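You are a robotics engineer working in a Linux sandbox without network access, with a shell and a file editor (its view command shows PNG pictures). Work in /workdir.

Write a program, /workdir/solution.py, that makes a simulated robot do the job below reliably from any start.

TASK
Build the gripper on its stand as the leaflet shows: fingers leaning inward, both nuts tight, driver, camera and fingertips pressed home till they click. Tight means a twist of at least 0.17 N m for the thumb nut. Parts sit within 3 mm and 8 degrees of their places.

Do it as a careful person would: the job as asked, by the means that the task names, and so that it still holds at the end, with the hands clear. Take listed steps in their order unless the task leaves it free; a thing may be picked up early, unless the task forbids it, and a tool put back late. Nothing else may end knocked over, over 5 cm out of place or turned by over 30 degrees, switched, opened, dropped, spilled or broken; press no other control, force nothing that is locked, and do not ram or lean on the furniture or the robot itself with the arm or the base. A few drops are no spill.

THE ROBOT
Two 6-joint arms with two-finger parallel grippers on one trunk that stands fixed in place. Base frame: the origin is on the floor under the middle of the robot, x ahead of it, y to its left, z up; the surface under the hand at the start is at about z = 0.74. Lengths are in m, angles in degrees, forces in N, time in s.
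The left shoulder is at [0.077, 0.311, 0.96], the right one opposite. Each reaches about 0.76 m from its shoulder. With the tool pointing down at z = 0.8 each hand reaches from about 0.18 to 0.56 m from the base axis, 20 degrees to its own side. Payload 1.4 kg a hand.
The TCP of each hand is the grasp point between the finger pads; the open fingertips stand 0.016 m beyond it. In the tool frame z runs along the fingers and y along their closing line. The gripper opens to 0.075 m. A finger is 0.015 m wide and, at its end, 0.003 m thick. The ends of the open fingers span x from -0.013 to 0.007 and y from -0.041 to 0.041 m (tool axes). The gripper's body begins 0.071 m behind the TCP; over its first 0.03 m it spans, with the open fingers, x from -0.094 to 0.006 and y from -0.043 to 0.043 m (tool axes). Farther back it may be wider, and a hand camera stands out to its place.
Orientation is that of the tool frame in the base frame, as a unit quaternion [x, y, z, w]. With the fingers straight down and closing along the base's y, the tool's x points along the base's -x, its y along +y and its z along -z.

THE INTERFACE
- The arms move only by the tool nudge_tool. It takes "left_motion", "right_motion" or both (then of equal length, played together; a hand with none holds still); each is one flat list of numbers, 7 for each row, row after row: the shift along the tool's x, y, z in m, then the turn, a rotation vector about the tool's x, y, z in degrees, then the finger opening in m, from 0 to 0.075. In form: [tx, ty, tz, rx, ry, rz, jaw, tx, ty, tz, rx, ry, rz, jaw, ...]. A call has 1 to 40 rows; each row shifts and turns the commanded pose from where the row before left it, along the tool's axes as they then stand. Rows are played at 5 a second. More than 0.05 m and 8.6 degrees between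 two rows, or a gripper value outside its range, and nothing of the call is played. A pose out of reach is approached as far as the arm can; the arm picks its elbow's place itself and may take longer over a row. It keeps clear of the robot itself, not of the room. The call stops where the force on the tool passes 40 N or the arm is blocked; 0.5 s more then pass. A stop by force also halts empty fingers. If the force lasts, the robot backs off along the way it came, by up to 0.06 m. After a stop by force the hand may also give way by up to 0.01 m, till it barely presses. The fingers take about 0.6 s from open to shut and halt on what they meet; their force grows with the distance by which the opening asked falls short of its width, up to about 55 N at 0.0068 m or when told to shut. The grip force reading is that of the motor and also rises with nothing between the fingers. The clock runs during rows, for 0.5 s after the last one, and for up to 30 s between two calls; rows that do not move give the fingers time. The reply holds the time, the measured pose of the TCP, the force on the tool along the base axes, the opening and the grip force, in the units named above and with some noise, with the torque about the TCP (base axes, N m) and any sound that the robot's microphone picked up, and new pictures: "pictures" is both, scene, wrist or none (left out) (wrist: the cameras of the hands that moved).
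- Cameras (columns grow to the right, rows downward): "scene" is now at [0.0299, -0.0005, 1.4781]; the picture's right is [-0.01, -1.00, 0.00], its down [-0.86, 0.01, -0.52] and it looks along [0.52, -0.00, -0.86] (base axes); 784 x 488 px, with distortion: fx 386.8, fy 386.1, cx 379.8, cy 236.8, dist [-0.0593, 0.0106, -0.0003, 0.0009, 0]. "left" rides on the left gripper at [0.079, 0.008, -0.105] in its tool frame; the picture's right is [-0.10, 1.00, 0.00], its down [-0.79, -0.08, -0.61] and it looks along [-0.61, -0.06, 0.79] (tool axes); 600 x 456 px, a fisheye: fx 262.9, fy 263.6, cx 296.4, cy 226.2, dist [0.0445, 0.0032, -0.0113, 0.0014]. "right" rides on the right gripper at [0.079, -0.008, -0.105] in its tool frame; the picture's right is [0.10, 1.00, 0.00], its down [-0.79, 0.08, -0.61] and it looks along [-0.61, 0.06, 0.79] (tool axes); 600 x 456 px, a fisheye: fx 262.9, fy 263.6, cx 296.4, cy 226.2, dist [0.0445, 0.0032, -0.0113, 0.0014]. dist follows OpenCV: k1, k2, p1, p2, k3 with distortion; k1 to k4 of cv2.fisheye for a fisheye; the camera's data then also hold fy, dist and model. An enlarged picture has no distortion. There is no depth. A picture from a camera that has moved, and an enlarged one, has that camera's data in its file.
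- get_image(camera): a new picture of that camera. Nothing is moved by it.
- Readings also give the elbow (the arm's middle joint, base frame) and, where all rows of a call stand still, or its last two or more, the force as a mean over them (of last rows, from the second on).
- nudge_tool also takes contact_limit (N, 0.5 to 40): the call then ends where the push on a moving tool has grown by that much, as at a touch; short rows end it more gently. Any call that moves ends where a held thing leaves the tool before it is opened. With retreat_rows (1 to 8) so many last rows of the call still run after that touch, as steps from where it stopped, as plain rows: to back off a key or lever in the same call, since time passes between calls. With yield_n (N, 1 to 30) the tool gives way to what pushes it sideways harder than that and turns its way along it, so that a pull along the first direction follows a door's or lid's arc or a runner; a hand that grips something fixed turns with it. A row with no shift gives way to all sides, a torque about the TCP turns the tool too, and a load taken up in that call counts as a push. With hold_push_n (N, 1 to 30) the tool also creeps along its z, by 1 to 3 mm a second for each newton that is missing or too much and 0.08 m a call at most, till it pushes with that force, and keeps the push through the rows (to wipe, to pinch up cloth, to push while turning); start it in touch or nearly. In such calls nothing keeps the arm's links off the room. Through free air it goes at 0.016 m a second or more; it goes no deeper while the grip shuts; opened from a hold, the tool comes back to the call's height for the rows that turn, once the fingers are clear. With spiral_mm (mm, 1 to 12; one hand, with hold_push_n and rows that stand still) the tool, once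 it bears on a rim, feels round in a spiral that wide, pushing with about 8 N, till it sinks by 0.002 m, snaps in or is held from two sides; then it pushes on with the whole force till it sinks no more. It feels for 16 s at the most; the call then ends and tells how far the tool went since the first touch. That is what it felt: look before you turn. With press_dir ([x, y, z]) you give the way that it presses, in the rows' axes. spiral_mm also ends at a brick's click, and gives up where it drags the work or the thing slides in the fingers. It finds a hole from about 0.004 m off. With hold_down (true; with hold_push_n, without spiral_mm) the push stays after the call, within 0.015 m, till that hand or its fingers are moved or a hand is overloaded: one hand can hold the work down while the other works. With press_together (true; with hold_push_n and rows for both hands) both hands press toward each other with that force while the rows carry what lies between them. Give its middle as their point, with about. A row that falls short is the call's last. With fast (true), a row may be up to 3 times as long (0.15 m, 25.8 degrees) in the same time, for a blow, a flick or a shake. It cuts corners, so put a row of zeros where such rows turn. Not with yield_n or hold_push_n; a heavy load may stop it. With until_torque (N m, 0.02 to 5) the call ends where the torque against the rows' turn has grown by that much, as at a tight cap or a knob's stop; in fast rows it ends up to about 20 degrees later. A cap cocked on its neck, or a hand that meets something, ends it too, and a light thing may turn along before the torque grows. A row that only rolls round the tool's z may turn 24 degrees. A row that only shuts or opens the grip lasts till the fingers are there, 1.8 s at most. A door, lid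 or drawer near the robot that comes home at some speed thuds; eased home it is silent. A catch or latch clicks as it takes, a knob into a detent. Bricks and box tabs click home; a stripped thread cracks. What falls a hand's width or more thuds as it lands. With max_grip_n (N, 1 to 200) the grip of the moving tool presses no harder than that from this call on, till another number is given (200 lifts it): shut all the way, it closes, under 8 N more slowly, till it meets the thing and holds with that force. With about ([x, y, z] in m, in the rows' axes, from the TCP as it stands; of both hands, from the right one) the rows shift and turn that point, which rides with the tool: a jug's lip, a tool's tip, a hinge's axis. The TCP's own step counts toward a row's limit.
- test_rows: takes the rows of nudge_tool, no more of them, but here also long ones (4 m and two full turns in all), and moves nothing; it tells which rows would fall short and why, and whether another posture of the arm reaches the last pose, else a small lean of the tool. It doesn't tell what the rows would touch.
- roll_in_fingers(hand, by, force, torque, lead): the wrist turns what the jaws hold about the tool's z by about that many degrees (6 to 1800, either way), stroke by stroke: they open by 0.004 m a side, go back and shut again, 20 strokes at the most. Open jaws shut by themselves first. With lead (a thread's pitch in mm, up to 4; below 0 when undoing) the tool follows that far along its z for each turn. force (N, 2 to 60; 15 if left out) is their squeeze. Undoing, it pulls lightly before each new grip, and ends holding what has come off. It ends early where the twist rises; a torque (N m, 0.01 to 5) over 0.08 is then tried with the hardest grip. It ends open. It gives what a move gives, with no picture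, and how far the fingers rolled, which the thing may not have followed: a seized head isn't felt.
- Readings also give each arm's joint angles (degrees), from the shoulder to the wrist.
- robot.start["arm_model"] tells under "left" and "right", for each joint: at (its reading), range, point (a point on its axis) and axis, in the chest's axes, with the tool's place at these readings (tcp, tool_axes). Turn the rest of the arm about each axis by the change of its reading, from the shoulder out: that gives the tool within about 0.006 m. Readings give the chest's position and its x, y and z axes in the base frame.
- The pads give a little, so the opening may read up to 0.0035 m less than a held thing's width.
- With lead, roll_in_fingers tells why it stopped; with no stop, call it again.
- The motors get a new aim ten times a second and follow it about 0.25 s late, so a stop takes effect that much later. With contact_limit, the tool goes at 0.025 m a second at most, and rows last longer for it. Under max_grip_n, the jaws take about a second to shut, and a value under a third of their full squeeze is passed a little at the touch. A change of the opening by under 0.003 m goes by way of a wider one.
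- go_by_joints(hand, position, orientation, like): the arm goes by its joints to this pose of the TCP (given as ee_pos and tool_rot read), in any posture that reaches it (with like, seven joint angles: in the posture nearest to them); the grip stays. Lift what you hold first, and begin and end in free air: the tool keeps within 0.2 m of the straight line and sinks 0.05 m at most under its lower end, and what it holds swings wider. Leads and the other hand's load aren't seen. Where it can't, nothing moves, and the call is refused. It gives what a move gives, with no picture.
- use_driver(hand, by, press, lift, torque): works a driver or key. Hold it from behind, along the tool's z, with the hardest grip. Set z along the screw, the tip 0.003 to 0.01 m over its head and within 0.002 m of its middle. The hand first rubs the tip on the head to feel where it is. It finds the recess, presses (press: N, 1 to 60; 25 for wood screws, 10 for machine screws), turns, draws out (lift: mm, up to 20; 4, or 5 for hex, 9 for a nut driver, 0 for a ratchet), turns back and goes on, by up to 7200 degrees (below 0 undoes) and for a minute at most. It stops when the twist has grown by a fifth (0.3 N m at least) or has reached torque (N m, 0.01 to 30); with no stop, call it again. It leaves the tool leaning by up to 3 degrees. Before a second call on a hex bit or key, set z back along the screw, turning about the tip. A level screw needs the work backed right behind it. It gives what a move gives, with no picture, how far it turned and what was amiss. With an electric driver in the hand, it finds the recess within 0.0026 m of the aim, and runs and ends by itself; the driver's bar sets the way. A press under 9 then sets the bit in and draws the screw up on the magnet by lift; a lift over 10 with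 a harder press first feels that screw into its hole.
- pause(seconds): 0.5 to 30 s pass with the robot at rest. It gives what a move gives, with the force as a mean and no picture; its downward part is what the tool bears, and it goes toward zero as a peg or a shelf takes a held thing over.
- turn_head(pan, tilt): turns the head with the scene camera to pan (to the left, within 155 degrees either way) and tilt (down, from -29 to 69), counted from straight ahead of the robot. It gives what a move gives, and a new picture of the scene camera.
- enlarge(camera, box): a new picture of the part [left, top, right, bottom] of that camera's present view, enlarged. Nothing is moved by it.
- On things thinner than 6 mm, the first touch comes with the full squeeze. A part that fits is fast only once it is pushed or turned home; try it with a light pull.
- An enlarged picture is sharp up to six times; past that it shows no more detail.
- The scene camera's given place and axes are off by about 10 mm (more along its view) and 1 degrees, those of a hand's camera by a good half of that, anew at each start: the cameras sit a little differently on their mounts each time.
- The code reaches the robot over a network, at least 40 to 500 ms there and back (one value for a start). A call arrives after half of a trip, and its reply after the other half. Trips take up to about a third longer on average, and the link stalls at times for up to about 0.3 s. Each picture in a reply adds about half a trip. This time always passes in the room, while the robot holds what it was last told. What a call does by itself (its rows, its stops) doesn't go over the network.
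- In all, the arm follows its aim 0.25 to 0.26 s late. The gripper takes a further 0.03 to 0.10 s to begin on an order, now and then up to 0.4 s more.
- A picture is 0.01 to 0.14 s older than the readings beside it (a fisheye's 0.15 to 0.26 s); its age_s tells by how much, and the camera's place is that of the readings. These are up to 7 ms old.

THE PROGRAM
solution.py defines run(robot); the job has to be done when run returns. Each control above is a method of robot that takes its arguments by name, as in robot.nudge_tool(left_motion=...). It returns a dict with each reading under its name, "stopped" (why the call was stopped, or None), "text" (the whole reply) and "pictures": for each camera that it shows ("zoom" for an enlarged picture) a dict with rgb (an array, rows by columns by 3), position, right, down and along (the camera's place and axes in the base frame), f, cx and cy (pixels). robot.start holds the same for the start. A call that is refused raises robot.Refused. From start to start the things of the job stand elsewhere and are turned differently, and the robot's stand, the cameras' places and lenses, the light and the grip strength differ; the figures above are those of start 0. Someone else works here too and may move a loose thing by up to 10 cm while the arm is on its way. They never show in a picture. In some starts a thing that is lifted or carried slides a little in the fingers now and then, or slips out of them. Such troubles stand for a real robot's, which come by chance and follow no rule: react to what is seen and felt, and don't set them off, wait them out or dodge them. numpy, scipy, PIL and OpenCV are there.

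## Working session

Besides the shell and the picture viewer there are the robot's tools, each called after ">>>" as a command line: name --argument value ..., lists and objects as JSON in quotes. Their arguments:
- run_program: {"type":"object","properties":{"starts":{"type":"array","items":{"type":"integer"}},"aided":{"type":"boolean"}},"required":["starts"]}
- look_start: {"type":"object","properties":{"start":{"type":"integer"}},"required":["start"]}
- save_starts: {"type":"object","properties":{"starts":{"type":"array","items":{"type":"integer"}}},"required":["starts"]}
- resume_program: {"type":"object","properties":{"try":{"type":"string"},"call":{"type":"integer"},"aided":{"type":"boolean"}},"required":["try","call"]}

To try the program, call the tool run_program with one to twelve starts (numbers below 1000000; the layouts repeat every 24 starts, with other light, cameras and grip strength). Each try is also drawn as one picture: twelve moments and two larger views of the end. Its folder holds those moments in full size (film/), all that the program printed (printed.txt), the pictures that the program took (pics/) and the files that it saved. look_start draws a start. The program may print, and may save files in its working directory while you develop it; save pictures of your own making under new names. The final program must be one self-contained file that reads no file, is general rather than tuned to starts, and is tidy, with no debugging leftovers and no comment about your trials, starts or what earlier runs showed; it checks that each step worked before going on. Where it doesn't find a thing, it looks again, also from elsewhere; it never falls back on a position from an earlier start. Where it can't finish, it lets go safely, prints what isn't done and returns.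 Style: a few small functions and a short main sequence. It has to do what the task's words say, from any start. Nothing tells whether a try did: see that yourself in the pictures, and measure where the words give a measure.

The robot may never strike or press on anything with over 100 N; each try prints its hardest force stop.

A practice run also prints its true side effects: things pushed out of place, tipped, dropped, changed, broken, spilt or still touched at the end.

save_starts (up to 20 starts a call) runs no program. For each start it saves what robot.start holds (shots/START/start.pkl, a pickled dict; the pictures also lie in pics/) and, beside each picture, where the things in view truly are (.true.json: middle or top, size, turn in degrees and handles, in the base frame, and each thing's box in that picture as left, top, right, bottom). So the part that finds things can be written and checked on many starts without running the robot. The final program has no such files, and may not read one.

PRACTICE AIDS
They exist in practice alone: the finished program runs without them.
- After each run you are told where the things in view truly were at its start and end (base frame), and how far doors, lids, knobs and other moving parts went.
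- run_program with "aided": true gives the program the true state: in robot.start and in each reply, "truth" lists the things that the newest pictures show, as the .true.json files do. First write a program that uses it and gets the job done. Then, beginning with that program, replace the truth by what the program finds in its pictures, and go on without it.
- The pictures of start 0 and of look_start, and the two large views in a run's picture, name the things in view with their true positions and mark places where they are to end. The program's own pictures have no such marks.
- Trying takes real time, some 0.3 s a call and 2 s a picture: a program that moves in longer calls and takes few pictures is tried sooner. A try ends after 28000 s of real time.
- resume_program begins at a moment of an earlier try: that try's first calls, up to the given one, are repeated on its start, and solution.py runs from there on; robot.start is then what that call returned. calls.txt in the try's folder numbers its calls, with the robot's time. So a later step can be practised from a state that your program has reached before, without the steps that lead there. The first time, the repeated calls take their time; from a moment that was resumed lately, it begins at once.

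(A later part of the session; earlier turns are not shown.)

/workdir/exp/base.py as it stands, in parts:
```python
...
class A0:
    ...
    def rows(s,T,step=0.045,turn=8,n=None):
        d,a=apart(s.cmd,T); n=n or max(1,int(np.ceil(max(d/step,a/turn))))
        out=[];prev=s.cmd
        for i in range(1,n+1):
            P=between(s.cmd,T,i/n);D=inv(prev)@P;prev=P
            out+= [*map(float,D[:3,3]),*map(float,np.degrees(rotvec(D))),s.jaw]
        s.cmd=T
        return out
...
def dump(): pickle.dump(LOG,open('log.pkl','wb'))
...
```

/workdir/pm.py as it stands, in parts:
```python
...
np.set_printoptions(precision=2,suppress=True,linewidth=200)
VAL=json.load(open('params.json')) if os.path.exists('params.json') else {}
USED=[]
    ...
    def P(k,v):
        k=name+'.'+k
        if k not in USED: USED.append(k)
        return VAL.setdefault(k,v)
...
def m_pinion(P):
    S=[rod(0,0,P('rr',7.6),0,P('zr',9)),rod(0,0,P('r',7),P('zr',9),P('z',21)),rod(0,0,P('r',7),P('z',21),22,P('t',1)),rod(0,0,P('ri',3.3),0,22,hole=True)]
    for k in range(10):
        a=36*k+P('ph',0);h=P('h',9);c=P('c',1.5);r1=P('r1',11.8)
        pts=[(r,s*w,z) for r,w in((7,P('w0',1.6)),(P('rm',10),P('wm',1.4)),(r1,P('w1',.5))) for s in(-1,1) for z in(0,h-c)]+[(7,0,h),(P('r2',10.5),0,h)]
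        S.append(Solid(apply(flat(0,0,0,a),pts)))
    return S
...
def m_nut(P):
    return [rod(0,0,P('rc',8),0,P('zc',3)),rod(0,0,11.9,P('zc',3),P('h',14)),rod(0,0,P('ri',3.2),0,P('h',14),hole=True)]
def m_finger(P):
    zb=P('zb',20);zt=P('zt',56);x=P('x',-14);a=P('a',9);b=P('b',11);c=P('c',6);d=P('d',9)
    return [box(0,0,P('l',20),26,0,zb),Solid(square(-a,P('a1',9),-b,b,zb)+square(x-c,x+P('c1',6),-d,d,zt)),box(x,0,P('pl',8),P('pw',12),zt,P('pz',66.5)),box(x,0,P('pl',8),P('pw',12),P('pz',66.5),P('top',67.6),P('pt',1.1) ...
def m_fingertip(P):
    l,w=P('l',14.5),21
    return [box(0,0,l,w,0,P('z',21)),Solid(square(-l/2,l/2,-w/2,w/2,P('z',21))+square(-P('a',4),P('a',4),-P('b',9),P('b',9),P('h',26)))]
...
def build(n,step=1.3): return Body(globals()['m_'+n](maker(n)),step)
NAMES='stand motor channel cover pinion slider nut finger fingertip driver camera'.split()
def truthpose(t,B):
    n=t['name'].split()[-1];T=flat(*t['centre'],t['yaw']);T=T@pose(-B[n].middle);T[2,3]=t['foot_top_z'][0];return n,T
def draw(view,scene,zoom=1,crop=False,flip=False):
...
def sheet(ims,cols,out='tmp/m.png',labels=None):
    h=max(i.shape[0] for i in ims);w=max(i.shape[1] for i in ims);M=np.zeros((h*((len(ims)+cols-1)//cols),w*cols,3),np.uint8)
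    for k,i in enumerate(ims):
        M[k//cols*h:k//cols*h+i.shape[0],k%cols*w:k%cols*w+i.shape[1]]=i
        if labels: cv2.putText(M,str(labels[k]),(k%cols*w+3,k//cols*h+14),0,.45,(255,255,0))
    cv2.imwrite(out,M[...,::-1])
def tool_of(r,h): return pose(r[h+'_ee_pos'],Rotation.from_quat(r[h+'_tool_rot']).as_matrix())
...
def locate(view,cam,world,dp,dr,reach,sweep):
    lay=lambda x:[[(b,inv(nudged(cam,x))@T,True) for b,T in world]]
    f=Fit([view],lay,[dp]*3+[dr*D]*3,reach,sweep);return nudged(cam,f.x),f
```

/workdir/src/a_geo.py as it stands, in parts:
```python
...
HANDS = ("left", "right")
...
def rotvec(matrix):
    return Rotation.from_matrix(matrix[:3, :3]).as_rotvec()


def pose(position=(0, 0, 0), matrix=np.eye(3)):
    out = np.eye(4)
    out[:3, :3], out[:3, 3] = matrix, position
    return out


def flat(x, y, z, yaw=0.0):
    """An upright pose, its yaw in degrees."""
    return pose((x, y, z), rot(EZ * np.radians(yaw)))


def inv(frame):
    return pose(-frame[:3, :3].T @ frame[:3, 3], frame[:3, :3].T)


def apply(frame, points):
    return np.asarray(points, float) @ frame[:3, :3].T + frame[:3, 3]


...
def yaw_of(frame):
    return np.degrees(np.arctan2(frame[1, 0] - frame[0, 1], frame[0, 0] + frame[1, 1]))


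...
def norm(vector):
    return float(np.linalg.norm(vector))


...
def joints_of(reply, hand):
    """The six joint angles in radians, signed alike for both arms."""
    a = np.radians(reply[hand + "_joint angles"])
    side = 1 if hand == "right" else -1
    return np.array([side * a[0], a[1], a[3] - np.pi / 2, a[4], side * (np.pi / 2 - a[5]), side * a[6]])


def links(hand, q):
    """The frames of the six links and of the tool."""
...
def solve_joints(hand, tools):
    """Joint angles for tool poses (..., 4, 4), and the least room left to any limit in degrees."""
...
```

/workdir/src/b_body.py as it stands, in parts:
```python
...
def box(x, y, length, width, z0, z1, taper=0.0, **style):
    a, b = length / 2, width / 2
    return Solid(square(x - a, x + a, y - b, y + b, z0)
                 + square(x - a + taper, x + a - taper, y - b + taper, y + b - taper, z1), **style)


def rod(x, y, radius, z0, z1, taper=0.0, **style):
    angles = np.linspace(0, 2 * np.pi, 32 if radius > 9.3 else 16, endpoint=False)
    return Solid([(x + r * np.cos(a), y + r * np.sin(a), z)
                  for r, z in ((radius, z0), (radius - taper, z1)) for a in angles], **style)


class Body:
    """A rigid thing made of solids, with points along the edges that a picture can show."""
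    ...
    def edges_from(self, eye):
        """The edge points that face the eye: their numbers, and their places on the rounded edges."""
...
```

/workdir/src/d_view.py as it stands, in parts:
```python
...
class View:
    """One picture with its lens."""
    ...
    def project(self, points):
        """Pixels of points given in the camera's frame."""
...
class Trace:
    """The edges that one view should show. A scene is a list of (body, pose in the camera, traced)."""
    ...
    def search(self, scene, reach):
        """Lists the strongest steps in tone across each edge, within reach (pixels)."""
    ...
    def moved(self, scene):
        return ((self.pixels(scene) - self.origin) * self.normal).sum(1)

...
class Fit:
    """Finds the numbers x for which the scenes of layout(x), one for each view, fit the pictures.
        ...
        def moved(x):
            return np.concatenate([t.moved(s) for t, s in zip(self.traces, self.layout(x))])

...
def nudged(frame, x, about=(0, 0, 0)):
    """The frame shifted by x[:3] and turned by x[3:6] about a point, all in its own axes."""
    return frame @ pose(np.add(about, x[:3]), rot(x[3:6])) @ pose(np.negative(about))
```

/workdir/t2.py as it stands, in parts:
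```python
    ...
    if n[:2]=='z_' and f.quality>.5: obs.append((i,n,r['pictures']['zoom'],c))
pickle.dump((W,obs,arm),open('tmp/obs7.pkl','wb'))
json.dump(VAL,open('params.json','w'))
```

View /workdir/tmp/m.png

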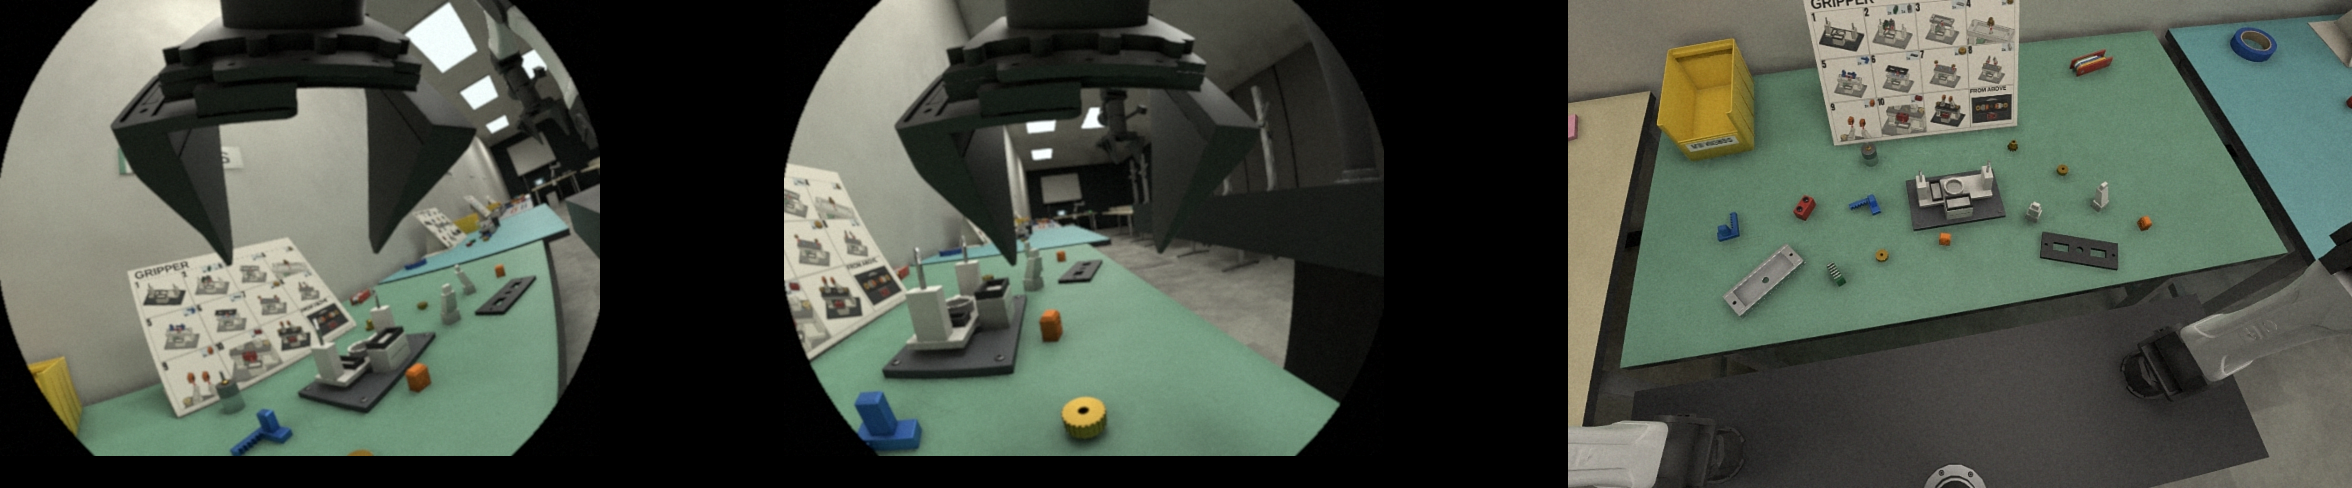

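```bash
cd /workdir && cat > t2b.py <<'EOF'
exec(open('pm.py').read())
B={n:build(n) for n in NAMES}
L=pickle.load(open('runs/007_start3/log.pkl','rb'))
W=[truthpose(t,B) for t in L[1][1]['truth'] if t['name']!='leaflet']
v=View(L[1][1]['pictures']['scene']);cam,f=locate(v,v.told,[(B[n],T) for n,T in W],.01,1,8,15);print(f.quality,f.x[:3]*1000,f.x[3:]/D)
best=None
for yaw in range(-110,-70,3):
    T0=flat(.46,-.113,.74,yaw)
    f=Fit([v],lambda x:[[(B['stand'],inv(cam)@T0@flat(x[0],x[1],0,x[2]),True)]],[.02,.02,4],4,15)
    if best is None or f.quality>best[0]: best=(f.quality,T0@flat(f.x[0],f.x[1],0,f.x[2]))
print(best[0],yaw_of(best[1]));W.append(('stand',best[1]))
world=[(B[n],T) for n,T in W]
obs=[];err={};arm=[];G=[]
for i,(n,r) in enumerate(L):
    if n[:2]=='s_': obs.append((i,n,r['pictures']['zoom'],cam))
    if n[:2]=='f_' or n in('g_own','g_other'):
        h=list(r['pictures'])[0];v=View(r['pictures'][h])
        res=[locate(v,v.told@E,world,.01,3,10,30) for E in (np.eye(4),err.get(h,np.eye(4)))]
        c,f=max(res,key=lambda a:a[1].quality)
        if f.quality>.5: err[h]=inv(v.told)@c;arm.append((h,joints_of(r,h),tool_of(r,h),v.told,c))
        print(i,n,h,round(f.quality,2),(c[:3,3]-v.told[:3,3])*1000,rotvec(c@inv(v.told))/D) if i%4==1 else 0
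    if n[:2]=='z_' and f.quality>.5: obs.append((i,n,r['pictures']['zoom'],c))
    if n[:2]=='g_': G.append((i,n,list(r['pictures'].values())[0],cam if n=='g_scene' else c,r['left_width']))
pickle.dump((W,obs,arm),open('tmp/obs3.pkl','wb'));pickle.dump(G,open('tmp/G3.pkl','wb'))
EOF
python3 t2b.py
cat > ba.py <<'EOF'
exec(open('pm.py').read())
import scipy.sparse as sp
files=['tmp/obs7.pkl','tmp/obs3.pkl']
data=[list(pickle.load(open(f,'rb'))) for f in files]
views=[[View(o[2]) for o in d[1]] for d in data]
def derivs(n):
    b=build(n);keys=[k for k in USED if k.startswith(n+'.')];out={}
    keepmask=[]
    orig=Body.true_edges
    def rec(s,*a): keepmask.append(orig(s,*a));return keepmask[0]
    Body.true_edges=rec;build(n);Body.true_edges=lambda s,*a:keepmask[0]
    for k in keys:
        VAL[k]+=1e-4
        try:
            c=build(n)
            if np.abs(c.points-b.points).max()<1e-5: out[k]=c
            else: print('jump',k)
        except Exception as e: print('skip',k)
        VAL[k]-=1e-4
    Body.true_edges=orig
    return b,out
for reach in map(float,sys.argv[1:]):
    t=time.time();BD={n:derivs(n) for n in NAMES};keys=[k for n in NAMES for k in BD[n][1]];col={k:i for i,k in enumerate(keys)};sig=[1.0]*len(keys)
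    def alloc(k,s):
        if k not in col: col[k]=len(sig);sig.extend(s)
        return col[k]
    I=[];J=[];V=[];PL=[];STR=[];nrow=0
    for di,(W,obs,_) in enumerate(data):
        for o,v in zip(obs,views[di]):
            cam=o[3];sc=lambda cam,W:[(BD[n][0],inv(cam)@T,True) for n,T in W]
            scene=sc(cam,W);tr=Trace(v,scene)
            if len(tr.owner)<30: continue
            tr.search(scene,reach);N=len(tr.owner);rows=nrow+np.arange(N);nrow+=N;PL.append(tr.place);STR.append(tr.strength)
            def add(c,vals,m=slice(None)): I.append(rows[m]);J.append(np.full(len(vals),c));V.append(vals)
            c0=alloc(('cam',di,'s' if o[1][0]=='s' else o[0]),[.003]*3+[.01]*3)
            for k in range(6): add(c0+k,tr.moved(sc(nudged(cam,np.eye(6)[k]*1e-6),W))*1e6)
            if o[1][0]=='s':
                c0=alloc(('sh',di,o[0]),[.3,.3])
                for k in range(2): add(c0+k,tr.normal[:,k])
            for idx,numbers,points,along in tr.pieces:
                if not len(numbers): continue
                m=tr.owner==idx;n,T=W[idx];F=inv(cam)@T
                mv=lambda P:((v.project(P)-tr.origin[m])*tr.normal[m]).sum(1)
                c0=alloc(('obj',di,idx),[.0005,.0005,3.])
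                for k in range(3):
                    e=np.eye(3)[k]*1e-6;add(c0+k,mv(apply(F@flat(e[0],e[1],0,e[2]),points))*1e6,m)
                for k,c in BD[n][1].items():
                    nn,pp=c.edges_from(inv(F)[:3,3]);pp=pp[np.clip(np.searchsorted(nn,numbers),0,len(nn)-1)]
                    d=mv(apply(F,pp))*1e4;d[np.abs(d)>200]=0
                    add(col[k],d,m)
    sig=np.array(sig);A=sp.csr_matrix((np.concatenate(V),(np.concatenate(I),np.concatenate(J))),shape=(nrow,len(sig)));A.eliminate_zeros();A=A@sp.diags(sig)
    PL=np.vstack(PL);STR=np.vstack(STR);x=np.zeros(len(sig))
    for it in range(8):
        off=PL-(A@x)[:,None];w=STR/(STR+4)*np.exp(-.5*np.minimum(off/(reach/2.5),30)**2);b=w.argmax(1);off=off[np.arange(nrow),b];w=w[np.arange(nrow),b]
        H=(A.T@sp.diags(w/reach**2)@A).toarray()+np.eye(len(sig));x+=np.linalg.solve(H,A.T@(w*off/reach**2)-x)
    sd=np.sqrt(np.diag(np.linalg.inv(H)));x*=sig
    print(reach,nrow,'agree',(np.abs(off)<.8).mean().round(3),round(time.time()-t))
    for k in keys: VAL[k]+=x[col[k]]
    for di,d in enumerate(data):
        for i,(n,T) in enumerate(d[0]):
            if ('obj',di,i) in col: e=x[col['obj',di,i]:];d[0][i]=(n,T@flat(e[0],e[1],0,e[2]))
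        for i,o in enumerate(d[1]):
            k=('cam',di,'s' if o[1][0]=='s' else o[0])
            if k in col: d[1][i]=(*o[:3],nudged(o[3],x[col[k]:]))
for n in NAMES: print(n,' '.join(f"{k.split('.')[1]}={VAL[k]:.2f}"+('?' if sd[col[k]]>.15 else '') for k in keys if k.startswith(n+'.')))
json.dump(VAL,open('params.json','w'))
for f,d in zip(files,data): pickle.dump(d,open(f,'wb'))
EOF
cat > show.py <<'EOF'
exec(open('pm.py').read())
B={n:build(n,.9) for n in NAMES};ims=[]
for a in sys.argv[3:]:
    s,i=a.split(':');W,obs,_=pickle.load(open(f'tmp/obs{s}.pkl','rb'));o=[o for o in obs if o[0]==int(i)][0];v=View(o[2])
    c=[(norm(v.project(apply(inv(o[3])@T,B[n].middle))-[v.width/2,v.height/2]),k) for k,(n,T) in enumerate(W) if n==o[1][2:]];n,T=W[min(c)[1]]
    ims.append(draw(v,[(B[n],inv(o[3])@T,True)],crop=int(sys.argv[1]),flip=o[1][0]=='z'))
sheet(ims,int(sys.argv[2]))
EOF
python3 show.py 450 4 7:23 7:77 7:29 7:35 7:41 7:85 3:30 3:18 3:52 3:46 7:53 7:59
```

```text
0.786593707250342 [-14.65  -1.41  -2.86] [ 0.31  0.03 -0.77]
0.8258785942492013 -90.08754228488078
17 f_motor left 0.39 [-6.7  -4.94  8.2 ] [-3.74 -2.97 -0.98]
21 f_nut left 0.45 [-16.27  -6.61  -1.24] [-2.65 -2.03  0.45]
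25 f_pinion right 0.4 [0.2  1.89 6.87] [ 1.36 -3.43  3.44]
29 f_finger right 0.52 [ 1.92 10.29  7.24] [ 0.59 -2.63 -2.68]
33 f_finger right 0.44 [10.1   5.28  3.56] [-3.12 -2.16 -1.03]
37 f_finger right 0.69 [-5.17 12.07  1.78] [ 2.56 -2.05 -2.9 ]
41 f_finger right 0.42 [11.46 11.17  1.29] [-0.62 -0.51 -2.93]
45 f_nut right 0.6 [-0.54 10.32  4.96] [ 2.14 -2.27 -2.45]
49 f_nut right 0.43 [10.97  9.68  0.8 ] [ 1.15 -0.32 -1.15]
53 f_fingertip right 0.35 [18.78 10.52 -7.59] [-6.03 -2.73 -3.72]
57 g_own left 0.37 [ 8.32 -5.15  8.13] [-1.17 -2.55 -0.37]Traceback (most recent call last):
  File "/workdir/t2b.py", line 23, in <module>
    if n[:2]=='g_': G.append((i,n,list(r['pictures'].values())[0],cam if n=='g_scene' else c,r['left_width']))
                                                                                             ~^^^^^^^^^^^^^^
KeyError: 'left_width'
Traceback (most recent call last):
  File "/workdir/show.py", line 4, in <module>
    s,i=a.split(':');W,obs,_=pickle.load(open(f'tmp/obs{s}.pkl','rb'));o=[o for o in obs if o[0]==int(i)][0];v=View(o[2])
                                         ~~~~^^^^^^^^^^^^^^^^^^^^^^^^
FileNotFoundError: [Errno 2] No such file or directory: 'tmp/obs3.pkl'
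```

View /workdir/tmp/m.png

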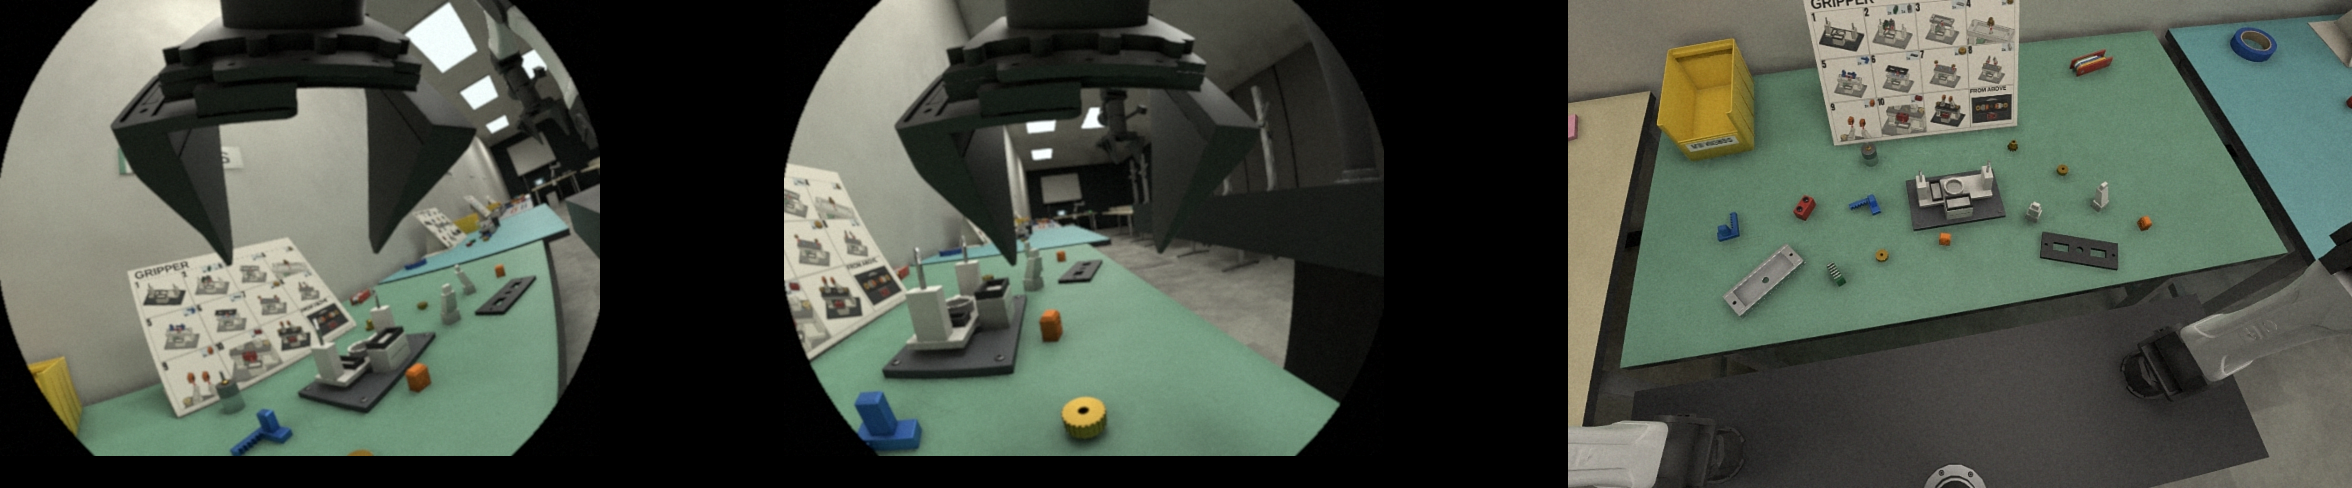

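```bash
cd /workdir && cat > t4.py <<'EOF'
exec(open('pm.py').read())
from scipy.optimize import least_squares
def grav(h,q):
    F=links(h,q);ax=[2,1,1,1,2,0]
    ms=[(1,(0,0,.13),1.3),(2,(.12,0,.05),1.0),(3,(.06,0,.04),.47),(4,(.03,0,0),.4),(5,(.09,0,0),.7)]
    return np.array([sum(np.cross(apply(F[k],c)-F[j][:3,3],[0,0,-9.81*m])@F[j][:3,ax[j]] for k,c,m in ms if k>=j) for j in range(6)])
W,obs,arm=pickle.load(open(sys.argv[1],'rb'))
for h in HANDS:
    A=[a for a in arm if a[0]==h]
    if len(A)<5: continue
    print('fk err',np.abs([np.r_[(links(h,a[1])[-1]-a[2])[:3,3]*1000,rotvec(inv(a[2])@links(h,a[1])[-1])/D] for a in A]).max(0),np.mean([(inv(a[2])@links(h,a[1])[-1])[:3,3]*1000 for a in A],0))
    Xs=[inv(a[2])@a[3] for a in A];X=pose(np.mean([x[:3,3] for x in Xs],0),Rotation.from_matrix([x[:3,:3] for x in Xs]).mean().as_matrix())
    Q=[solve_joints(h,a[3]@inv(X))[0] for a in A];G=[grav(h,q) for q in Q]
    for mode in(0,1,2):
        def res(p,raw=False):
            out=[]
            for a,q,g in zip(A,Q,G):
                T=nudged(links(h,q+p[:6]*D+(mode>0)*p[12:18]*D*g+(mode>1)*p[18:24]*D*np.tanh(g/.02))[-1]@X,np.r_[p[6:9]/1000,p[9:12]*D])
                if raw: out.append((solve_joints(h,a[4]@inv(nudged(X,np.r_[p[6:9]/1000,p[9:12]*D])))[0]-solve_joints(h,T@inv(nudged(X,np.r_[p[6:9]/1000,p[9:12]*D])))[0])/D)
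                else: out.append(np.r_[(a[4]-T)[:3,3]*1000,rotvec(a[4]@inv(T))/D*4])
            return np.array(out) if raw else np.r_[np.ravel(out),p/np.r_[[2]*6,[5]*3,[.7]*3,[1]*12]]
        s=least_squares(res,np.zeros(24),loss='soft_l1');p=s.x
        print(h,mode,'rms',s.fun[:-24].reshape(-1,6).std(0),'off',p[:6],'cam',p[6:12],'comp',p[12:18],'bl',p[18:])
    print(np.hstack([res(p,True),G])[:14])
EOF
python3 t4.py tmp/obs7.pkl
```

```text
fk err [0.47 0.44 0.5  0.11 0.15 0.14] [-0.04  0.01  0.03]
left 0 rms [1.78 1.18 1.59 1.8  1.33 1.44] off [-0.06 -0.45  0.88 -0.84  0.59  0.48] cam [ 5.92  4.71 -2.15 -0.64  0.02 -0.11] comp [0. 0. 0. 0. 0. 0.] bl [0. 0. 0. 0. 0. 0.]
left 1 rms [1.69 1.19 1.54 1.8  1.29 1.41] off [-0.07 -0.58  0.37 -0.7   0.58  0.48] cam [ 5.96  4.37 -1.51 -0.85  0.04 -0.1 ] comp [0.   0.01 0.09 0.1  0.57 0.  ] bl [0. 0. 0. 0. 0. 0.]
left 2 rms [1.67 1.19 1.52 1.79 1.34 1.39] off [-0.07 -0.47  0.32 -0.55  0.57  0.48] cam [ 5.94  4.36 -1.49 -0.86  0.04 -0.1 ] comp [0.   0.01 0.08 0.12 0.47 0.  ] bl [ 0.   -0.12  0.08 -0.16  0.06  0.  ]
[[-0.31  0.34 -0.13  0.06  0.07  0.54  0.    6.81  5.67  1.62 -0.01 -0.  ]
 [-0.2   0.24  0.53 -0.53  0.64 -0.16  0.   11.04  5.89  0.85 -0.39 -0.  ]
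 [-0.32  0.05  0.04  0.12  0.54 -0.02  0.   10.71  5.88  0.87  0.38  0.  ]
 [-0.43 -0.22  0.66 -0.86  0.27 -0.62  0.    4.69  4.38  0.25 -0.54 -0.  ]
 [ 0.85 -0.11  0.2   0.15 -1.09  0.39  0.    4.23  4.4   0.28  0.54  0.  ]
 [-0.89 -0.78  0.79 -0.84  0.86 -0.97  0.    8.57  4.82  0.18  0.01 -0.  ]
 [-0.    0.29  0.18 -1.03 -0.53  0.4   0.   10.04  5.65  1.54 -0.01  0.  ]
 [-0.29 -3.11  5.77 -3.83 -0.17  0.44  0.   12.93  5.7   0.58 -0.45  0.  ]
 [-0.11  0.16 -0.5   0.55  0.1   0.14  0.   12.58  5.7   0.61  0.45  0.  ]
 [-0.35  0.41 -0.22  0.29  0.24  0.62  0.    3.64  5.47  1.54 -0.01 -0.  ]
 [-0.24  0.46  0.    0.1   0.25 -0.19  0.    7.04  5.01  0.47 -0.47  0.  ]
 [-0.2   0.17 -0.24  0.38  0.42 -0.01  0.    6.64  5.01  0.48  0.47  0.  ]
 [ 0.08  0.67 -0.36  0.17  0.21 -0.32  0.   11.12  5.12  0.03  0.02 -0.  ]
 [ 0.18 -0.58  0.01  0.56 -0.33 -0.21  0.    4.97  5.14  1.52  0.01 -0.  ]]
fk err [0.41 0.67 0.45 0.19 0.09 0.17] [ 0.04  0.07 -0.02]
right 0 rms [1.6  2.42 2.33 1.45 1.87 0.77] off [-0.58  0.8  -1.12  1.68  0.81 -1.94] cam [-3.14 -4.32 -0.79 -0.19  0.49  0.26] comp [0. 0. 0. 0. 0. 0.] bl [0. 0. 0. 0. 0. 0.]
right 1 rms [1.23 2.5  2.4  1.3  1.36 0.75] off [-0.56  0.59 -2.39  1.74  0.83 -1.91] cam [-3.27 -4.64 -0.31 -0.25  0.44  0.24] comp [-0.    0.03  0.21  0.26  0.15  0.  ] bl [0. 0. 0. 0. 0. 0.]
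right 2 rms [1.23 2.52 2.4  1.3  1.37 0.76] off [-0.57  0.47 -2.03  1.76  0.81 -1.91] cam [-3.27 -4.68 -0.23 -0.27  0.44  0.24] comp [-0.    0.03  0.21  0.29 -0.07  0.  ] bl [ 0.    0.12 -0.38 -0.02  0.09  0.  ]
[[-0.81  0.13  0.34 -0.34  0.94 -0.68  0.    4.89  5.69  1.61  0.01  0.  ]
 [-0.33  0.21 -0.24  0.42  0.32 -0.47  0.    8.93  5.65  0.83 -0.39 -0.  ]
 [-0.12  0.22 -0.72  0.67 -0.1  -0.4   0.   10.84  5.35  0.22 -0.08 -0.  ]
 [ 0.37  0.98 -2.03  1.49 -0.51  0.08  0.   11.35  5.35  0.21  0.08  0.  ]
 [ 1.05  0.3   0.71 -0.91 -0.78  1.03  0.    4.09  4.6   1.63  0.01 -0.  ]
 [ 0.53 -0.01  0.12 -0.24  0.24  0.92  0.    7.1   4.68  0.48 -0.52 -0.  ]
 [ 0.81  0.26 -0.61  1.32  0.3   1.27  0.    7.53  4.74  0.46  0.53 -0.  ]
 [-0.31  0.64  0.41 -1.17  0.09 -0.31  0.    1.44  5.93  1.25  0.11 -0.  ]
 [ 0.1  -0.12  0.81 -1.09 -0.16 -0.16  0.    1.33  6.41  1.27  0.09  0.  ]
 [-0.3   0.24 -0.35  0.06 -0.09 -0.34  0.    4.51  5.03 -0.1   0.14 -0.  ]
 [ 0.05  0.62 -1.08  0.5  -0.31  0.03  0.    7.45  4.58 -0.27 -0.31  0.  ]
 [ 0.09  0.29  0.89 -1.46 -0.31 -0.14  0.    1.28  6.02  0.91  0.24 -0.  ]
 [-0.17  0.56  0.54 -1.17  0.21  0.07  0.    1.64  5.9   0.95 -0.39  0.  ]
 [-0.61 -1.04  0.84 -0.83  0.31 -0.71  0.    4.72  4.75 -0.18  0.14  0.  ]]
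```

```bash
cd /workdir && python3 - <<'EOF'
s=open('t2b.py').read()
s=s.replace("r['left_width']","L[57+(i-57)//5*5][1]['left_width']")
s=s.replace("res=[locate(v,v.told@E,world,.01,3,10,30) for E in (np.eye(4),err.get(h,np.eye(4)))]","""res=[locate(v,v.told@E,world,.01,3,12,30) for E in (np.eye(4),err.get(h,np.eye(4)),flat(0,0,0,3),flat(0,0,0,-3))]
        for k in range(8):
            c,f=max(res,key=lambda a:a[1].quality)
            if f.quality>.62: break
            res.append(locate(v,nudged(c,np.random.randn(6)*[.006,.006,.006,0,0,.03]),world,.01,3,10,25))""")
open('t2b.py','w').write(s)
EOF
time python3 t2b.py; python3 show.py 450 4 7:23 7:77 7:29 7:35 7:41 7:85 3:30 3:18 3:52 3:46 7:53 7:59
```

```text
0.786593707250342 [-14.65  -1.41  -2.86] [ 0.31  0.03 -0.77]
0.8258785942492013 -90.08754228488078
17 f_motor left 0.63 [ -6.7  -13.58   3.33] [-2.95 -4.33  1.17]
21 f_nut left 0.64 [-17.07  -7.25  -2.62] [-3.41 -1.6   0.87]
25 f_pinion right 0.58 [-5.12 -9.24  1.84] [ 7.16 -2.33  2.07]
29 f_finger right 0.64 [0.34 9.57 2.33] [ 1.76 -2.95 -2.93]
33 f_finger right 0.72 [ 8.95 -1.39  3.67] [ 1.37 -4.22 -3.24]
37 f_finger right 0.7 [-5.18 12.04  1.77] [ 2.57 -2.06 -2.9 ]
41 f_finger right 0.42 [21.97 14.88 -1.53] [-1.13  0.31 -5.35]
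45 f_nut right 0.61 [0.03 7.88 3.63] [ 2.74 -2.3  -1.89]
49 f_nut right 0.53 [ 9.97 -7.94  4.74] [ 3.7  -3.06 -3.41]
53 f_fingertip right 0.63 [ 5.29 -4.77 -2.59] [-0.94 -5.98 -0.89]
57 g_own left 0.59 [-6.3  -9.97 -7.96] [-2.25 -5.42  1.38]Traceback (most recent call last):
  File "/workdir/t2b.py", line 24, in <module>
    if f.quality>.5: err[h]=inv(v.told)@c;arm.append((h,joints_of(r,h),tool_of(r,h),v.told,c))
                                                        ~~~~~~~~~^^^^^
  File "<string>", line 86, in joints_of
KeyError: 'right_joint angles'

real	0m50.248s
user	0m49.108s
sys	0m0.648s
Traceback (most recent call last):
  File "/workdir/show.py", line 4, in <module>
    s,i=a.split(':');W,obs,_=pickle.load(open(f'tmp/obs{s}.pkl','rb'));o=[o for o in obs if o[0]==int(i)][0];v=View(o[2])
                                         ~~~~^^^^^^^^^^^^^^^^^^^^^^^^
FileNotFoundError: [Errno 2] No such file or directory: 'tmp/obs3.pkl'
```

View /workdir/tmp/m.png

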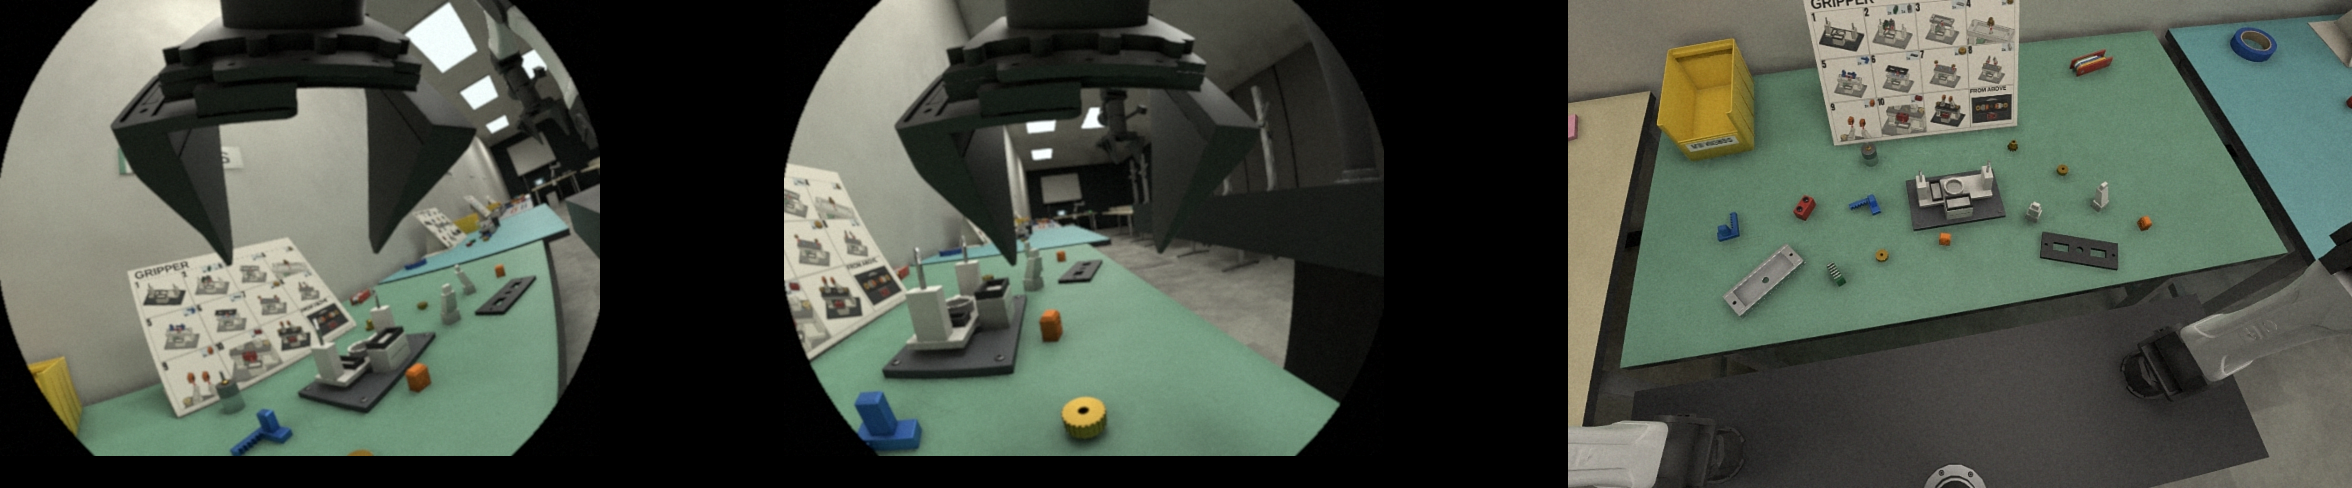

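```bash
cd /workdir && rm tmp/m.png; sed -i "s/if f.quality>.5: err\[h\]/if f.quality>.5 and n!='g_other': err[h]/; s/ if i%4==1 else 0/ if n=='g_other' else 0/" t2b.py; python3 t2b.py; python3 show.py 450 4 7:23 7:77 7:29 7:35 7:41 7:85 3:30 3:18 3:54 3:46 7:53 7:59
```

```text
0.786593707250342 [-14.65  -1.41  -2.86] [ 0.31  0.03 -0.77]
0.8258785942492013 -90.08754228488078
60 g_other right 0.81 [-13.97  -1.54   4.21] [ 0.74  0.8  -2.2 ]
65 g_other right 0.81 [-14.35  -1.71   4.13] [ 0.75  0.82 -2.24]
70 g_other right 0.81 [-14.35  -1.51   4.32] [ 0.71  0.83 -2.25]
75 g_other right 0.81 [-16.64   6.02   2.5 ] [ 2.35  0.41 -2.23]
80 g_other right 0.81 [-16.69   5.96   2.24] [ 2.37  0.38 -2.23]
85 g_other right 0.81 [-16.78   5.89   2.55] [ 2.34  0.4  -2.26]
90 g_other right 0.81 [-13.79  -1.41   4.48] [ 0.71  0.82 -2.17]
95 g_other right 0.81 [-14.47  -1.85   3.08] [ 0.88  0.74 -2.24]
100 g_other right 0.81 [-13.94  -1.24   4.46] [ 0.68  0.82 -2.22]
```

View /workdir/tmp/m.png

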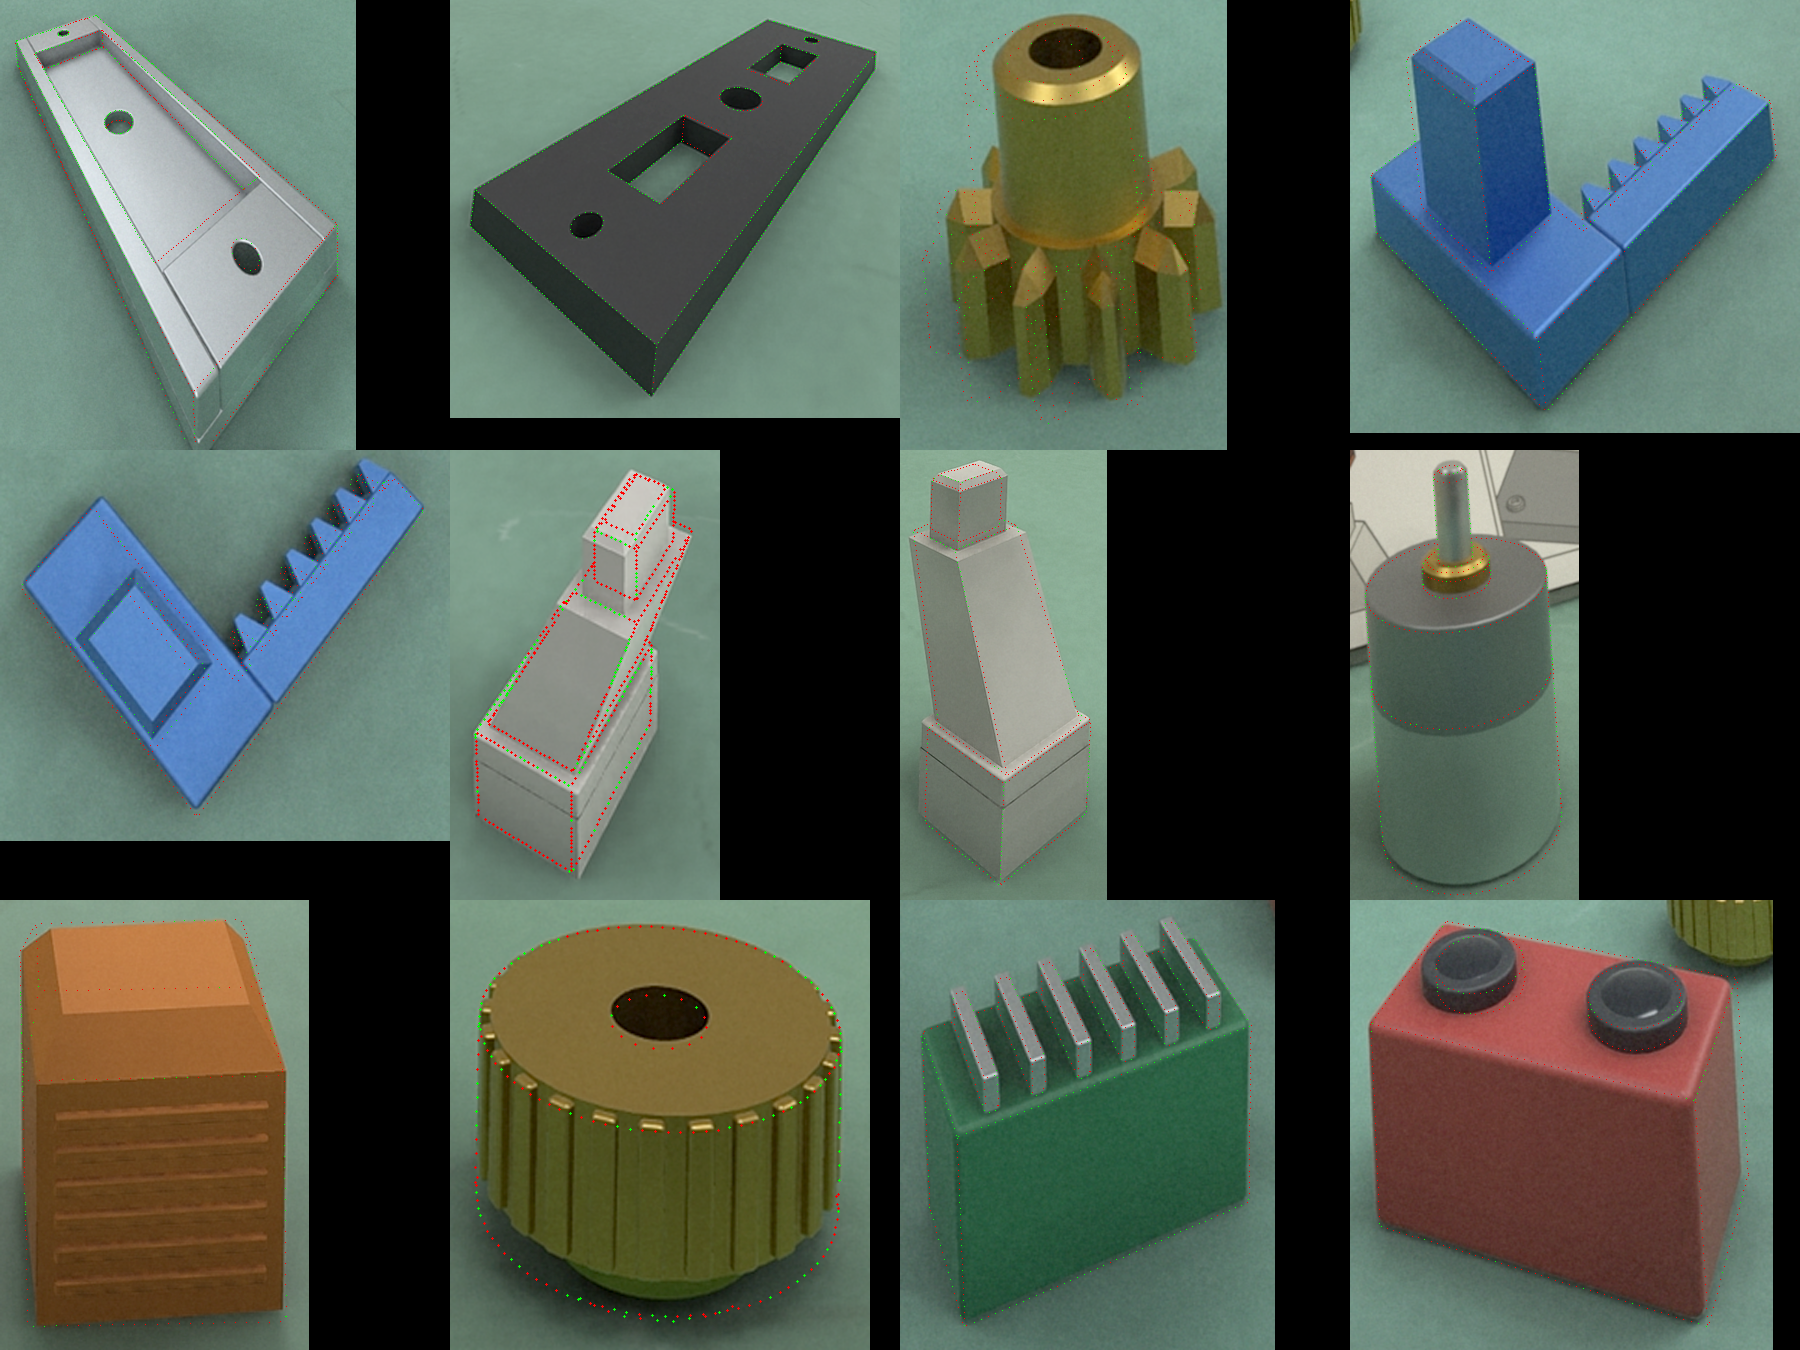

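```bash
cd /workdir && rm tmp/m.png; python3 - <<'EOF'
import json
s=open('pm.py').read()
s=s.replace("rod(0,0,11.9,P('zc',3),P('h',14))","rod(0,0,11.85,P('zc',3)+P('lo',.3),P('zr',13.5)),rod(0,0,P('rt',11.4),P('zr',13.5),P('h',14))")
s=s.replace("box(0,0,P('l',20),26,0,zb),","box(0,0,P('l',20),P('w',26),0,zb),")
s=s.replace("P('l',14.5),21","P('l',14.5),P('w',21)")
s=s.replace("+[(7,0,h),(P('r2',10.5),0,h)]","+[(7,0,h),(P('r2',10.5),0,h)]")
open('pm.py','w').write(s)
V=json.load(open('params.json'));V.update({'nut.zc':4,'nut.rc':7,'fingertip.a':5,'fingertip.b':8,'fingertip.z':21.5,'channel.iw':42,'channel.il':108,'finger.pl':9,'finger.pw':13,'finger.x':-13,'finger.c':7,'finger.c1':7,'finger.d':10,'pinion.h':10,'pinion.zr':10,'slider.yb':14,'slider.yt':9.3,'slider.t0':-11.5})
json.dump(V,open('params.json','w'))
EOF
cat > reloc.py <<'EOF'
exec(open('pm.py').read())
B={n:build(n) for n in NAMES}
for s in(7,3):
    W,obs,arm=pickle.load(open(f'tmp/obs{s}.pkl','rb'));out=[]
    for o in obs:
        if o[1][0]=='z':
            v=View(o[2]);w=[(B[n],T) for n,T in W]
            c,f=max([locate(v,o[3],w,.001,.5,8,sw) for sw in(0,25)],key=lambda a:a[1].quality);o=(*o[:3],c);print(o[0],o[1],round(f.quality,2),end='; ')
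        out.append(o)
    pickle.dump((W,out,arm),open(f'tmp/obs{s}.pkl','wb'))
EOF
python3 reloc.py >/dev/null; python3 ba.py 8 6 5 4 >/dev/null; python3 reloc.py; python3 ba.py 6 4 3 2 2;python3 show.py 450 4 7:23 7:77 7:29 7:35 7:41 7:85 3:30 3:18 3:54 3:46 7:53 7:71
```

```text
17 z_stand 0.85; 19 z_stand 0.85; 21 z_stand 0.85; 23 z_channel 0.87; 25 z_channel 0.76; 27 z_channel 0.84; 29 z_pinion 0.65; 31 z_pinion 0.59; 33 z_pinion 0.61; 35 z_slider 0.82; 37 z_slider 0.72; 39 z_slider 0.84; 41 z_slider 0.76; 43 z_slider 0.84; 45 z_slider 0.87; 47 z_slider 0.66; 49 z_slider 0.78; 51 z_driver 0.77; 53 z_driver 0.82; 55 z_driver 0.84; 57 z_driver 0.82; 59 z_camera 0.71; 61 z_camera 0.78; 63 z_camera 0.84; 65 z_camera 0.74; 67 z_stand 0.88; 69 z_stand 0.81; 73 z_stand 0.77; 75 z_stand 0.89; 77 z_cover 0.98; 79 z_cover 0.89; 81 z_cover 0.98; 83 z_finger 0.8; 85 z_finger 0.88; 87 z_finger 0.87; 89 z_finger 0.77; 91 z_finger 0.9; 93 z_finger 0.89; 95 z_finger 0.87; 97 z_finger 0.89; 18 z_motor 0.8; 22 z_nut 0.11; 24 z_nut 0.54; 26 z_pinion 0.61; 28 z_pinion 0.57; 30 z_finger 0.83; 32 z_finger 0.82; 34 z_finger 0.86; 36 z_finger 0.87; 38 z_finger 0.74; 40 z_finger 0.73; 42 z_finger 0.84; 44 z_finger 0.84; 46 z_nut 0.67; 48 z_nut 0.63; 50 z_nut 0.4; 52 z_fingertip 0.96; 54 z_fingertip 0.47; 56 z_fingertip 0.86; 6.0 86649 agree 0.818 17
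4.0 86685 agree 0.831 16
3.0 86781 agree 0.832 17
2.0 86686 agree 0.836 16
2.0 86601 agree 0.834 16
stand zb=9.64 zd=25.37 zp=70.19 by=-9.90 bev=1.39 bw=120.29 bbev=1.69 rdisc=40.04 zdisc=17.94 dl=150.41 dw=56.51 zd0=18.34 px=66.45 pl=17.13 pw=30.28 sx=65.96 sr=2.89 sz=104.97 sz1=105.93 st=0.93 scx=84.14 scy=48.51 scr=4.11 sch=0.02? sct=0.15? zc=37.83 cch=-0.30 cr=20.04 ci=16.74 cchz=1.76? dx=-36.95 ky=-45.94 kz=44.17 dz1=34.81 dil=16.95 diw=40.89? dch=2.98? dchz=0.99? dol=22.67 dow=46.03? kz1=52.90 kil=44.76 kiw=22.68 kch=0.95 kchz=1.09 kol=50.74 kow=28.82 kl=51.95 kw=29.53
motor r=16.00 z=43.70 zb=46.79 zc=48.06 zm=25.92 bev=0.06? rb=5.94 bt=0.89 rs=3.00 zs=63.01? st=0.66
channel h=15.14 f=4.78 w=55.21 bev=-0.07 il=112.51 iw=42.93 rc=6.61 hx=66.05 hr=3.57
cover h=7.89 w=56.03 rc=7.23 hx=65.97 hr=3.38 sx=36.49 sl=30.86 sw=17.42
pinion rr=7.70 zr=9.61 r=6.55 z=20.91 t=0.98 ri=3.24 ph=-0.06? h=8.38 c=0.97 r1=11.50 w0=0.86 rm=9.92 wm=1.78 w1=-0.01 r2=9.62
slider h=9.82 l=17.92 w=40.68 yb=12.45 bev=0.66 pgx=-0.03 pgy=-0.01 pl=12.01 pw=16.00 pz=33.40 top=34.95 pt=1.46 t0=-9.92 pitch=6.29 c=-0.07 yt=8.35 w0=0.89 w1=2.41 c0=1.50? w2=0.57? y2=12.80
nut rc=7.08 zc=4.01? lo=0.31? zr=13.49 rt=11.38 h=13.94 ri=3.19
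finger zb=19.59 zt=53.94 x=-11.96 a=8.88 b=10.91 c=7.06 d=10.05 l=21.99 w=25.98 a1=10.95 c1=6.95 pl=8.06 pw=14.03 pz=65.93 top=67.48 pt=0.99
fingertip l=15.02 w=20.96 z=21.87 a=5.02 b=8.01 h=25.93
driver l=16.16 z=28.03 bev=1.34 p=6.00 fl=13.80 fw=1.93 h=32.77
camera w=21.93 z=25.88 bev=1.66 x=11.98 r=6.48 h=28.69Traceback (most recent call last):
  File "/workdir/show.py", line 4, in <module>
    s,i=a.split(':');W,obs,_=pickle.load(open(f'tmp/obs{s}.pkl','rb'));o=[o for o in obs if o[0]==int(i)][0];v=View(o[2])
                                                                         ~~~~~~~~~~~~~~~~~~~~~~~~~~~~~~~~^^^
IndexError: list index out of range
```

View /workdir/tmp/m.png

```text
The path /workdir/tmp/m.png does not exist. Please provide a valid path.
```

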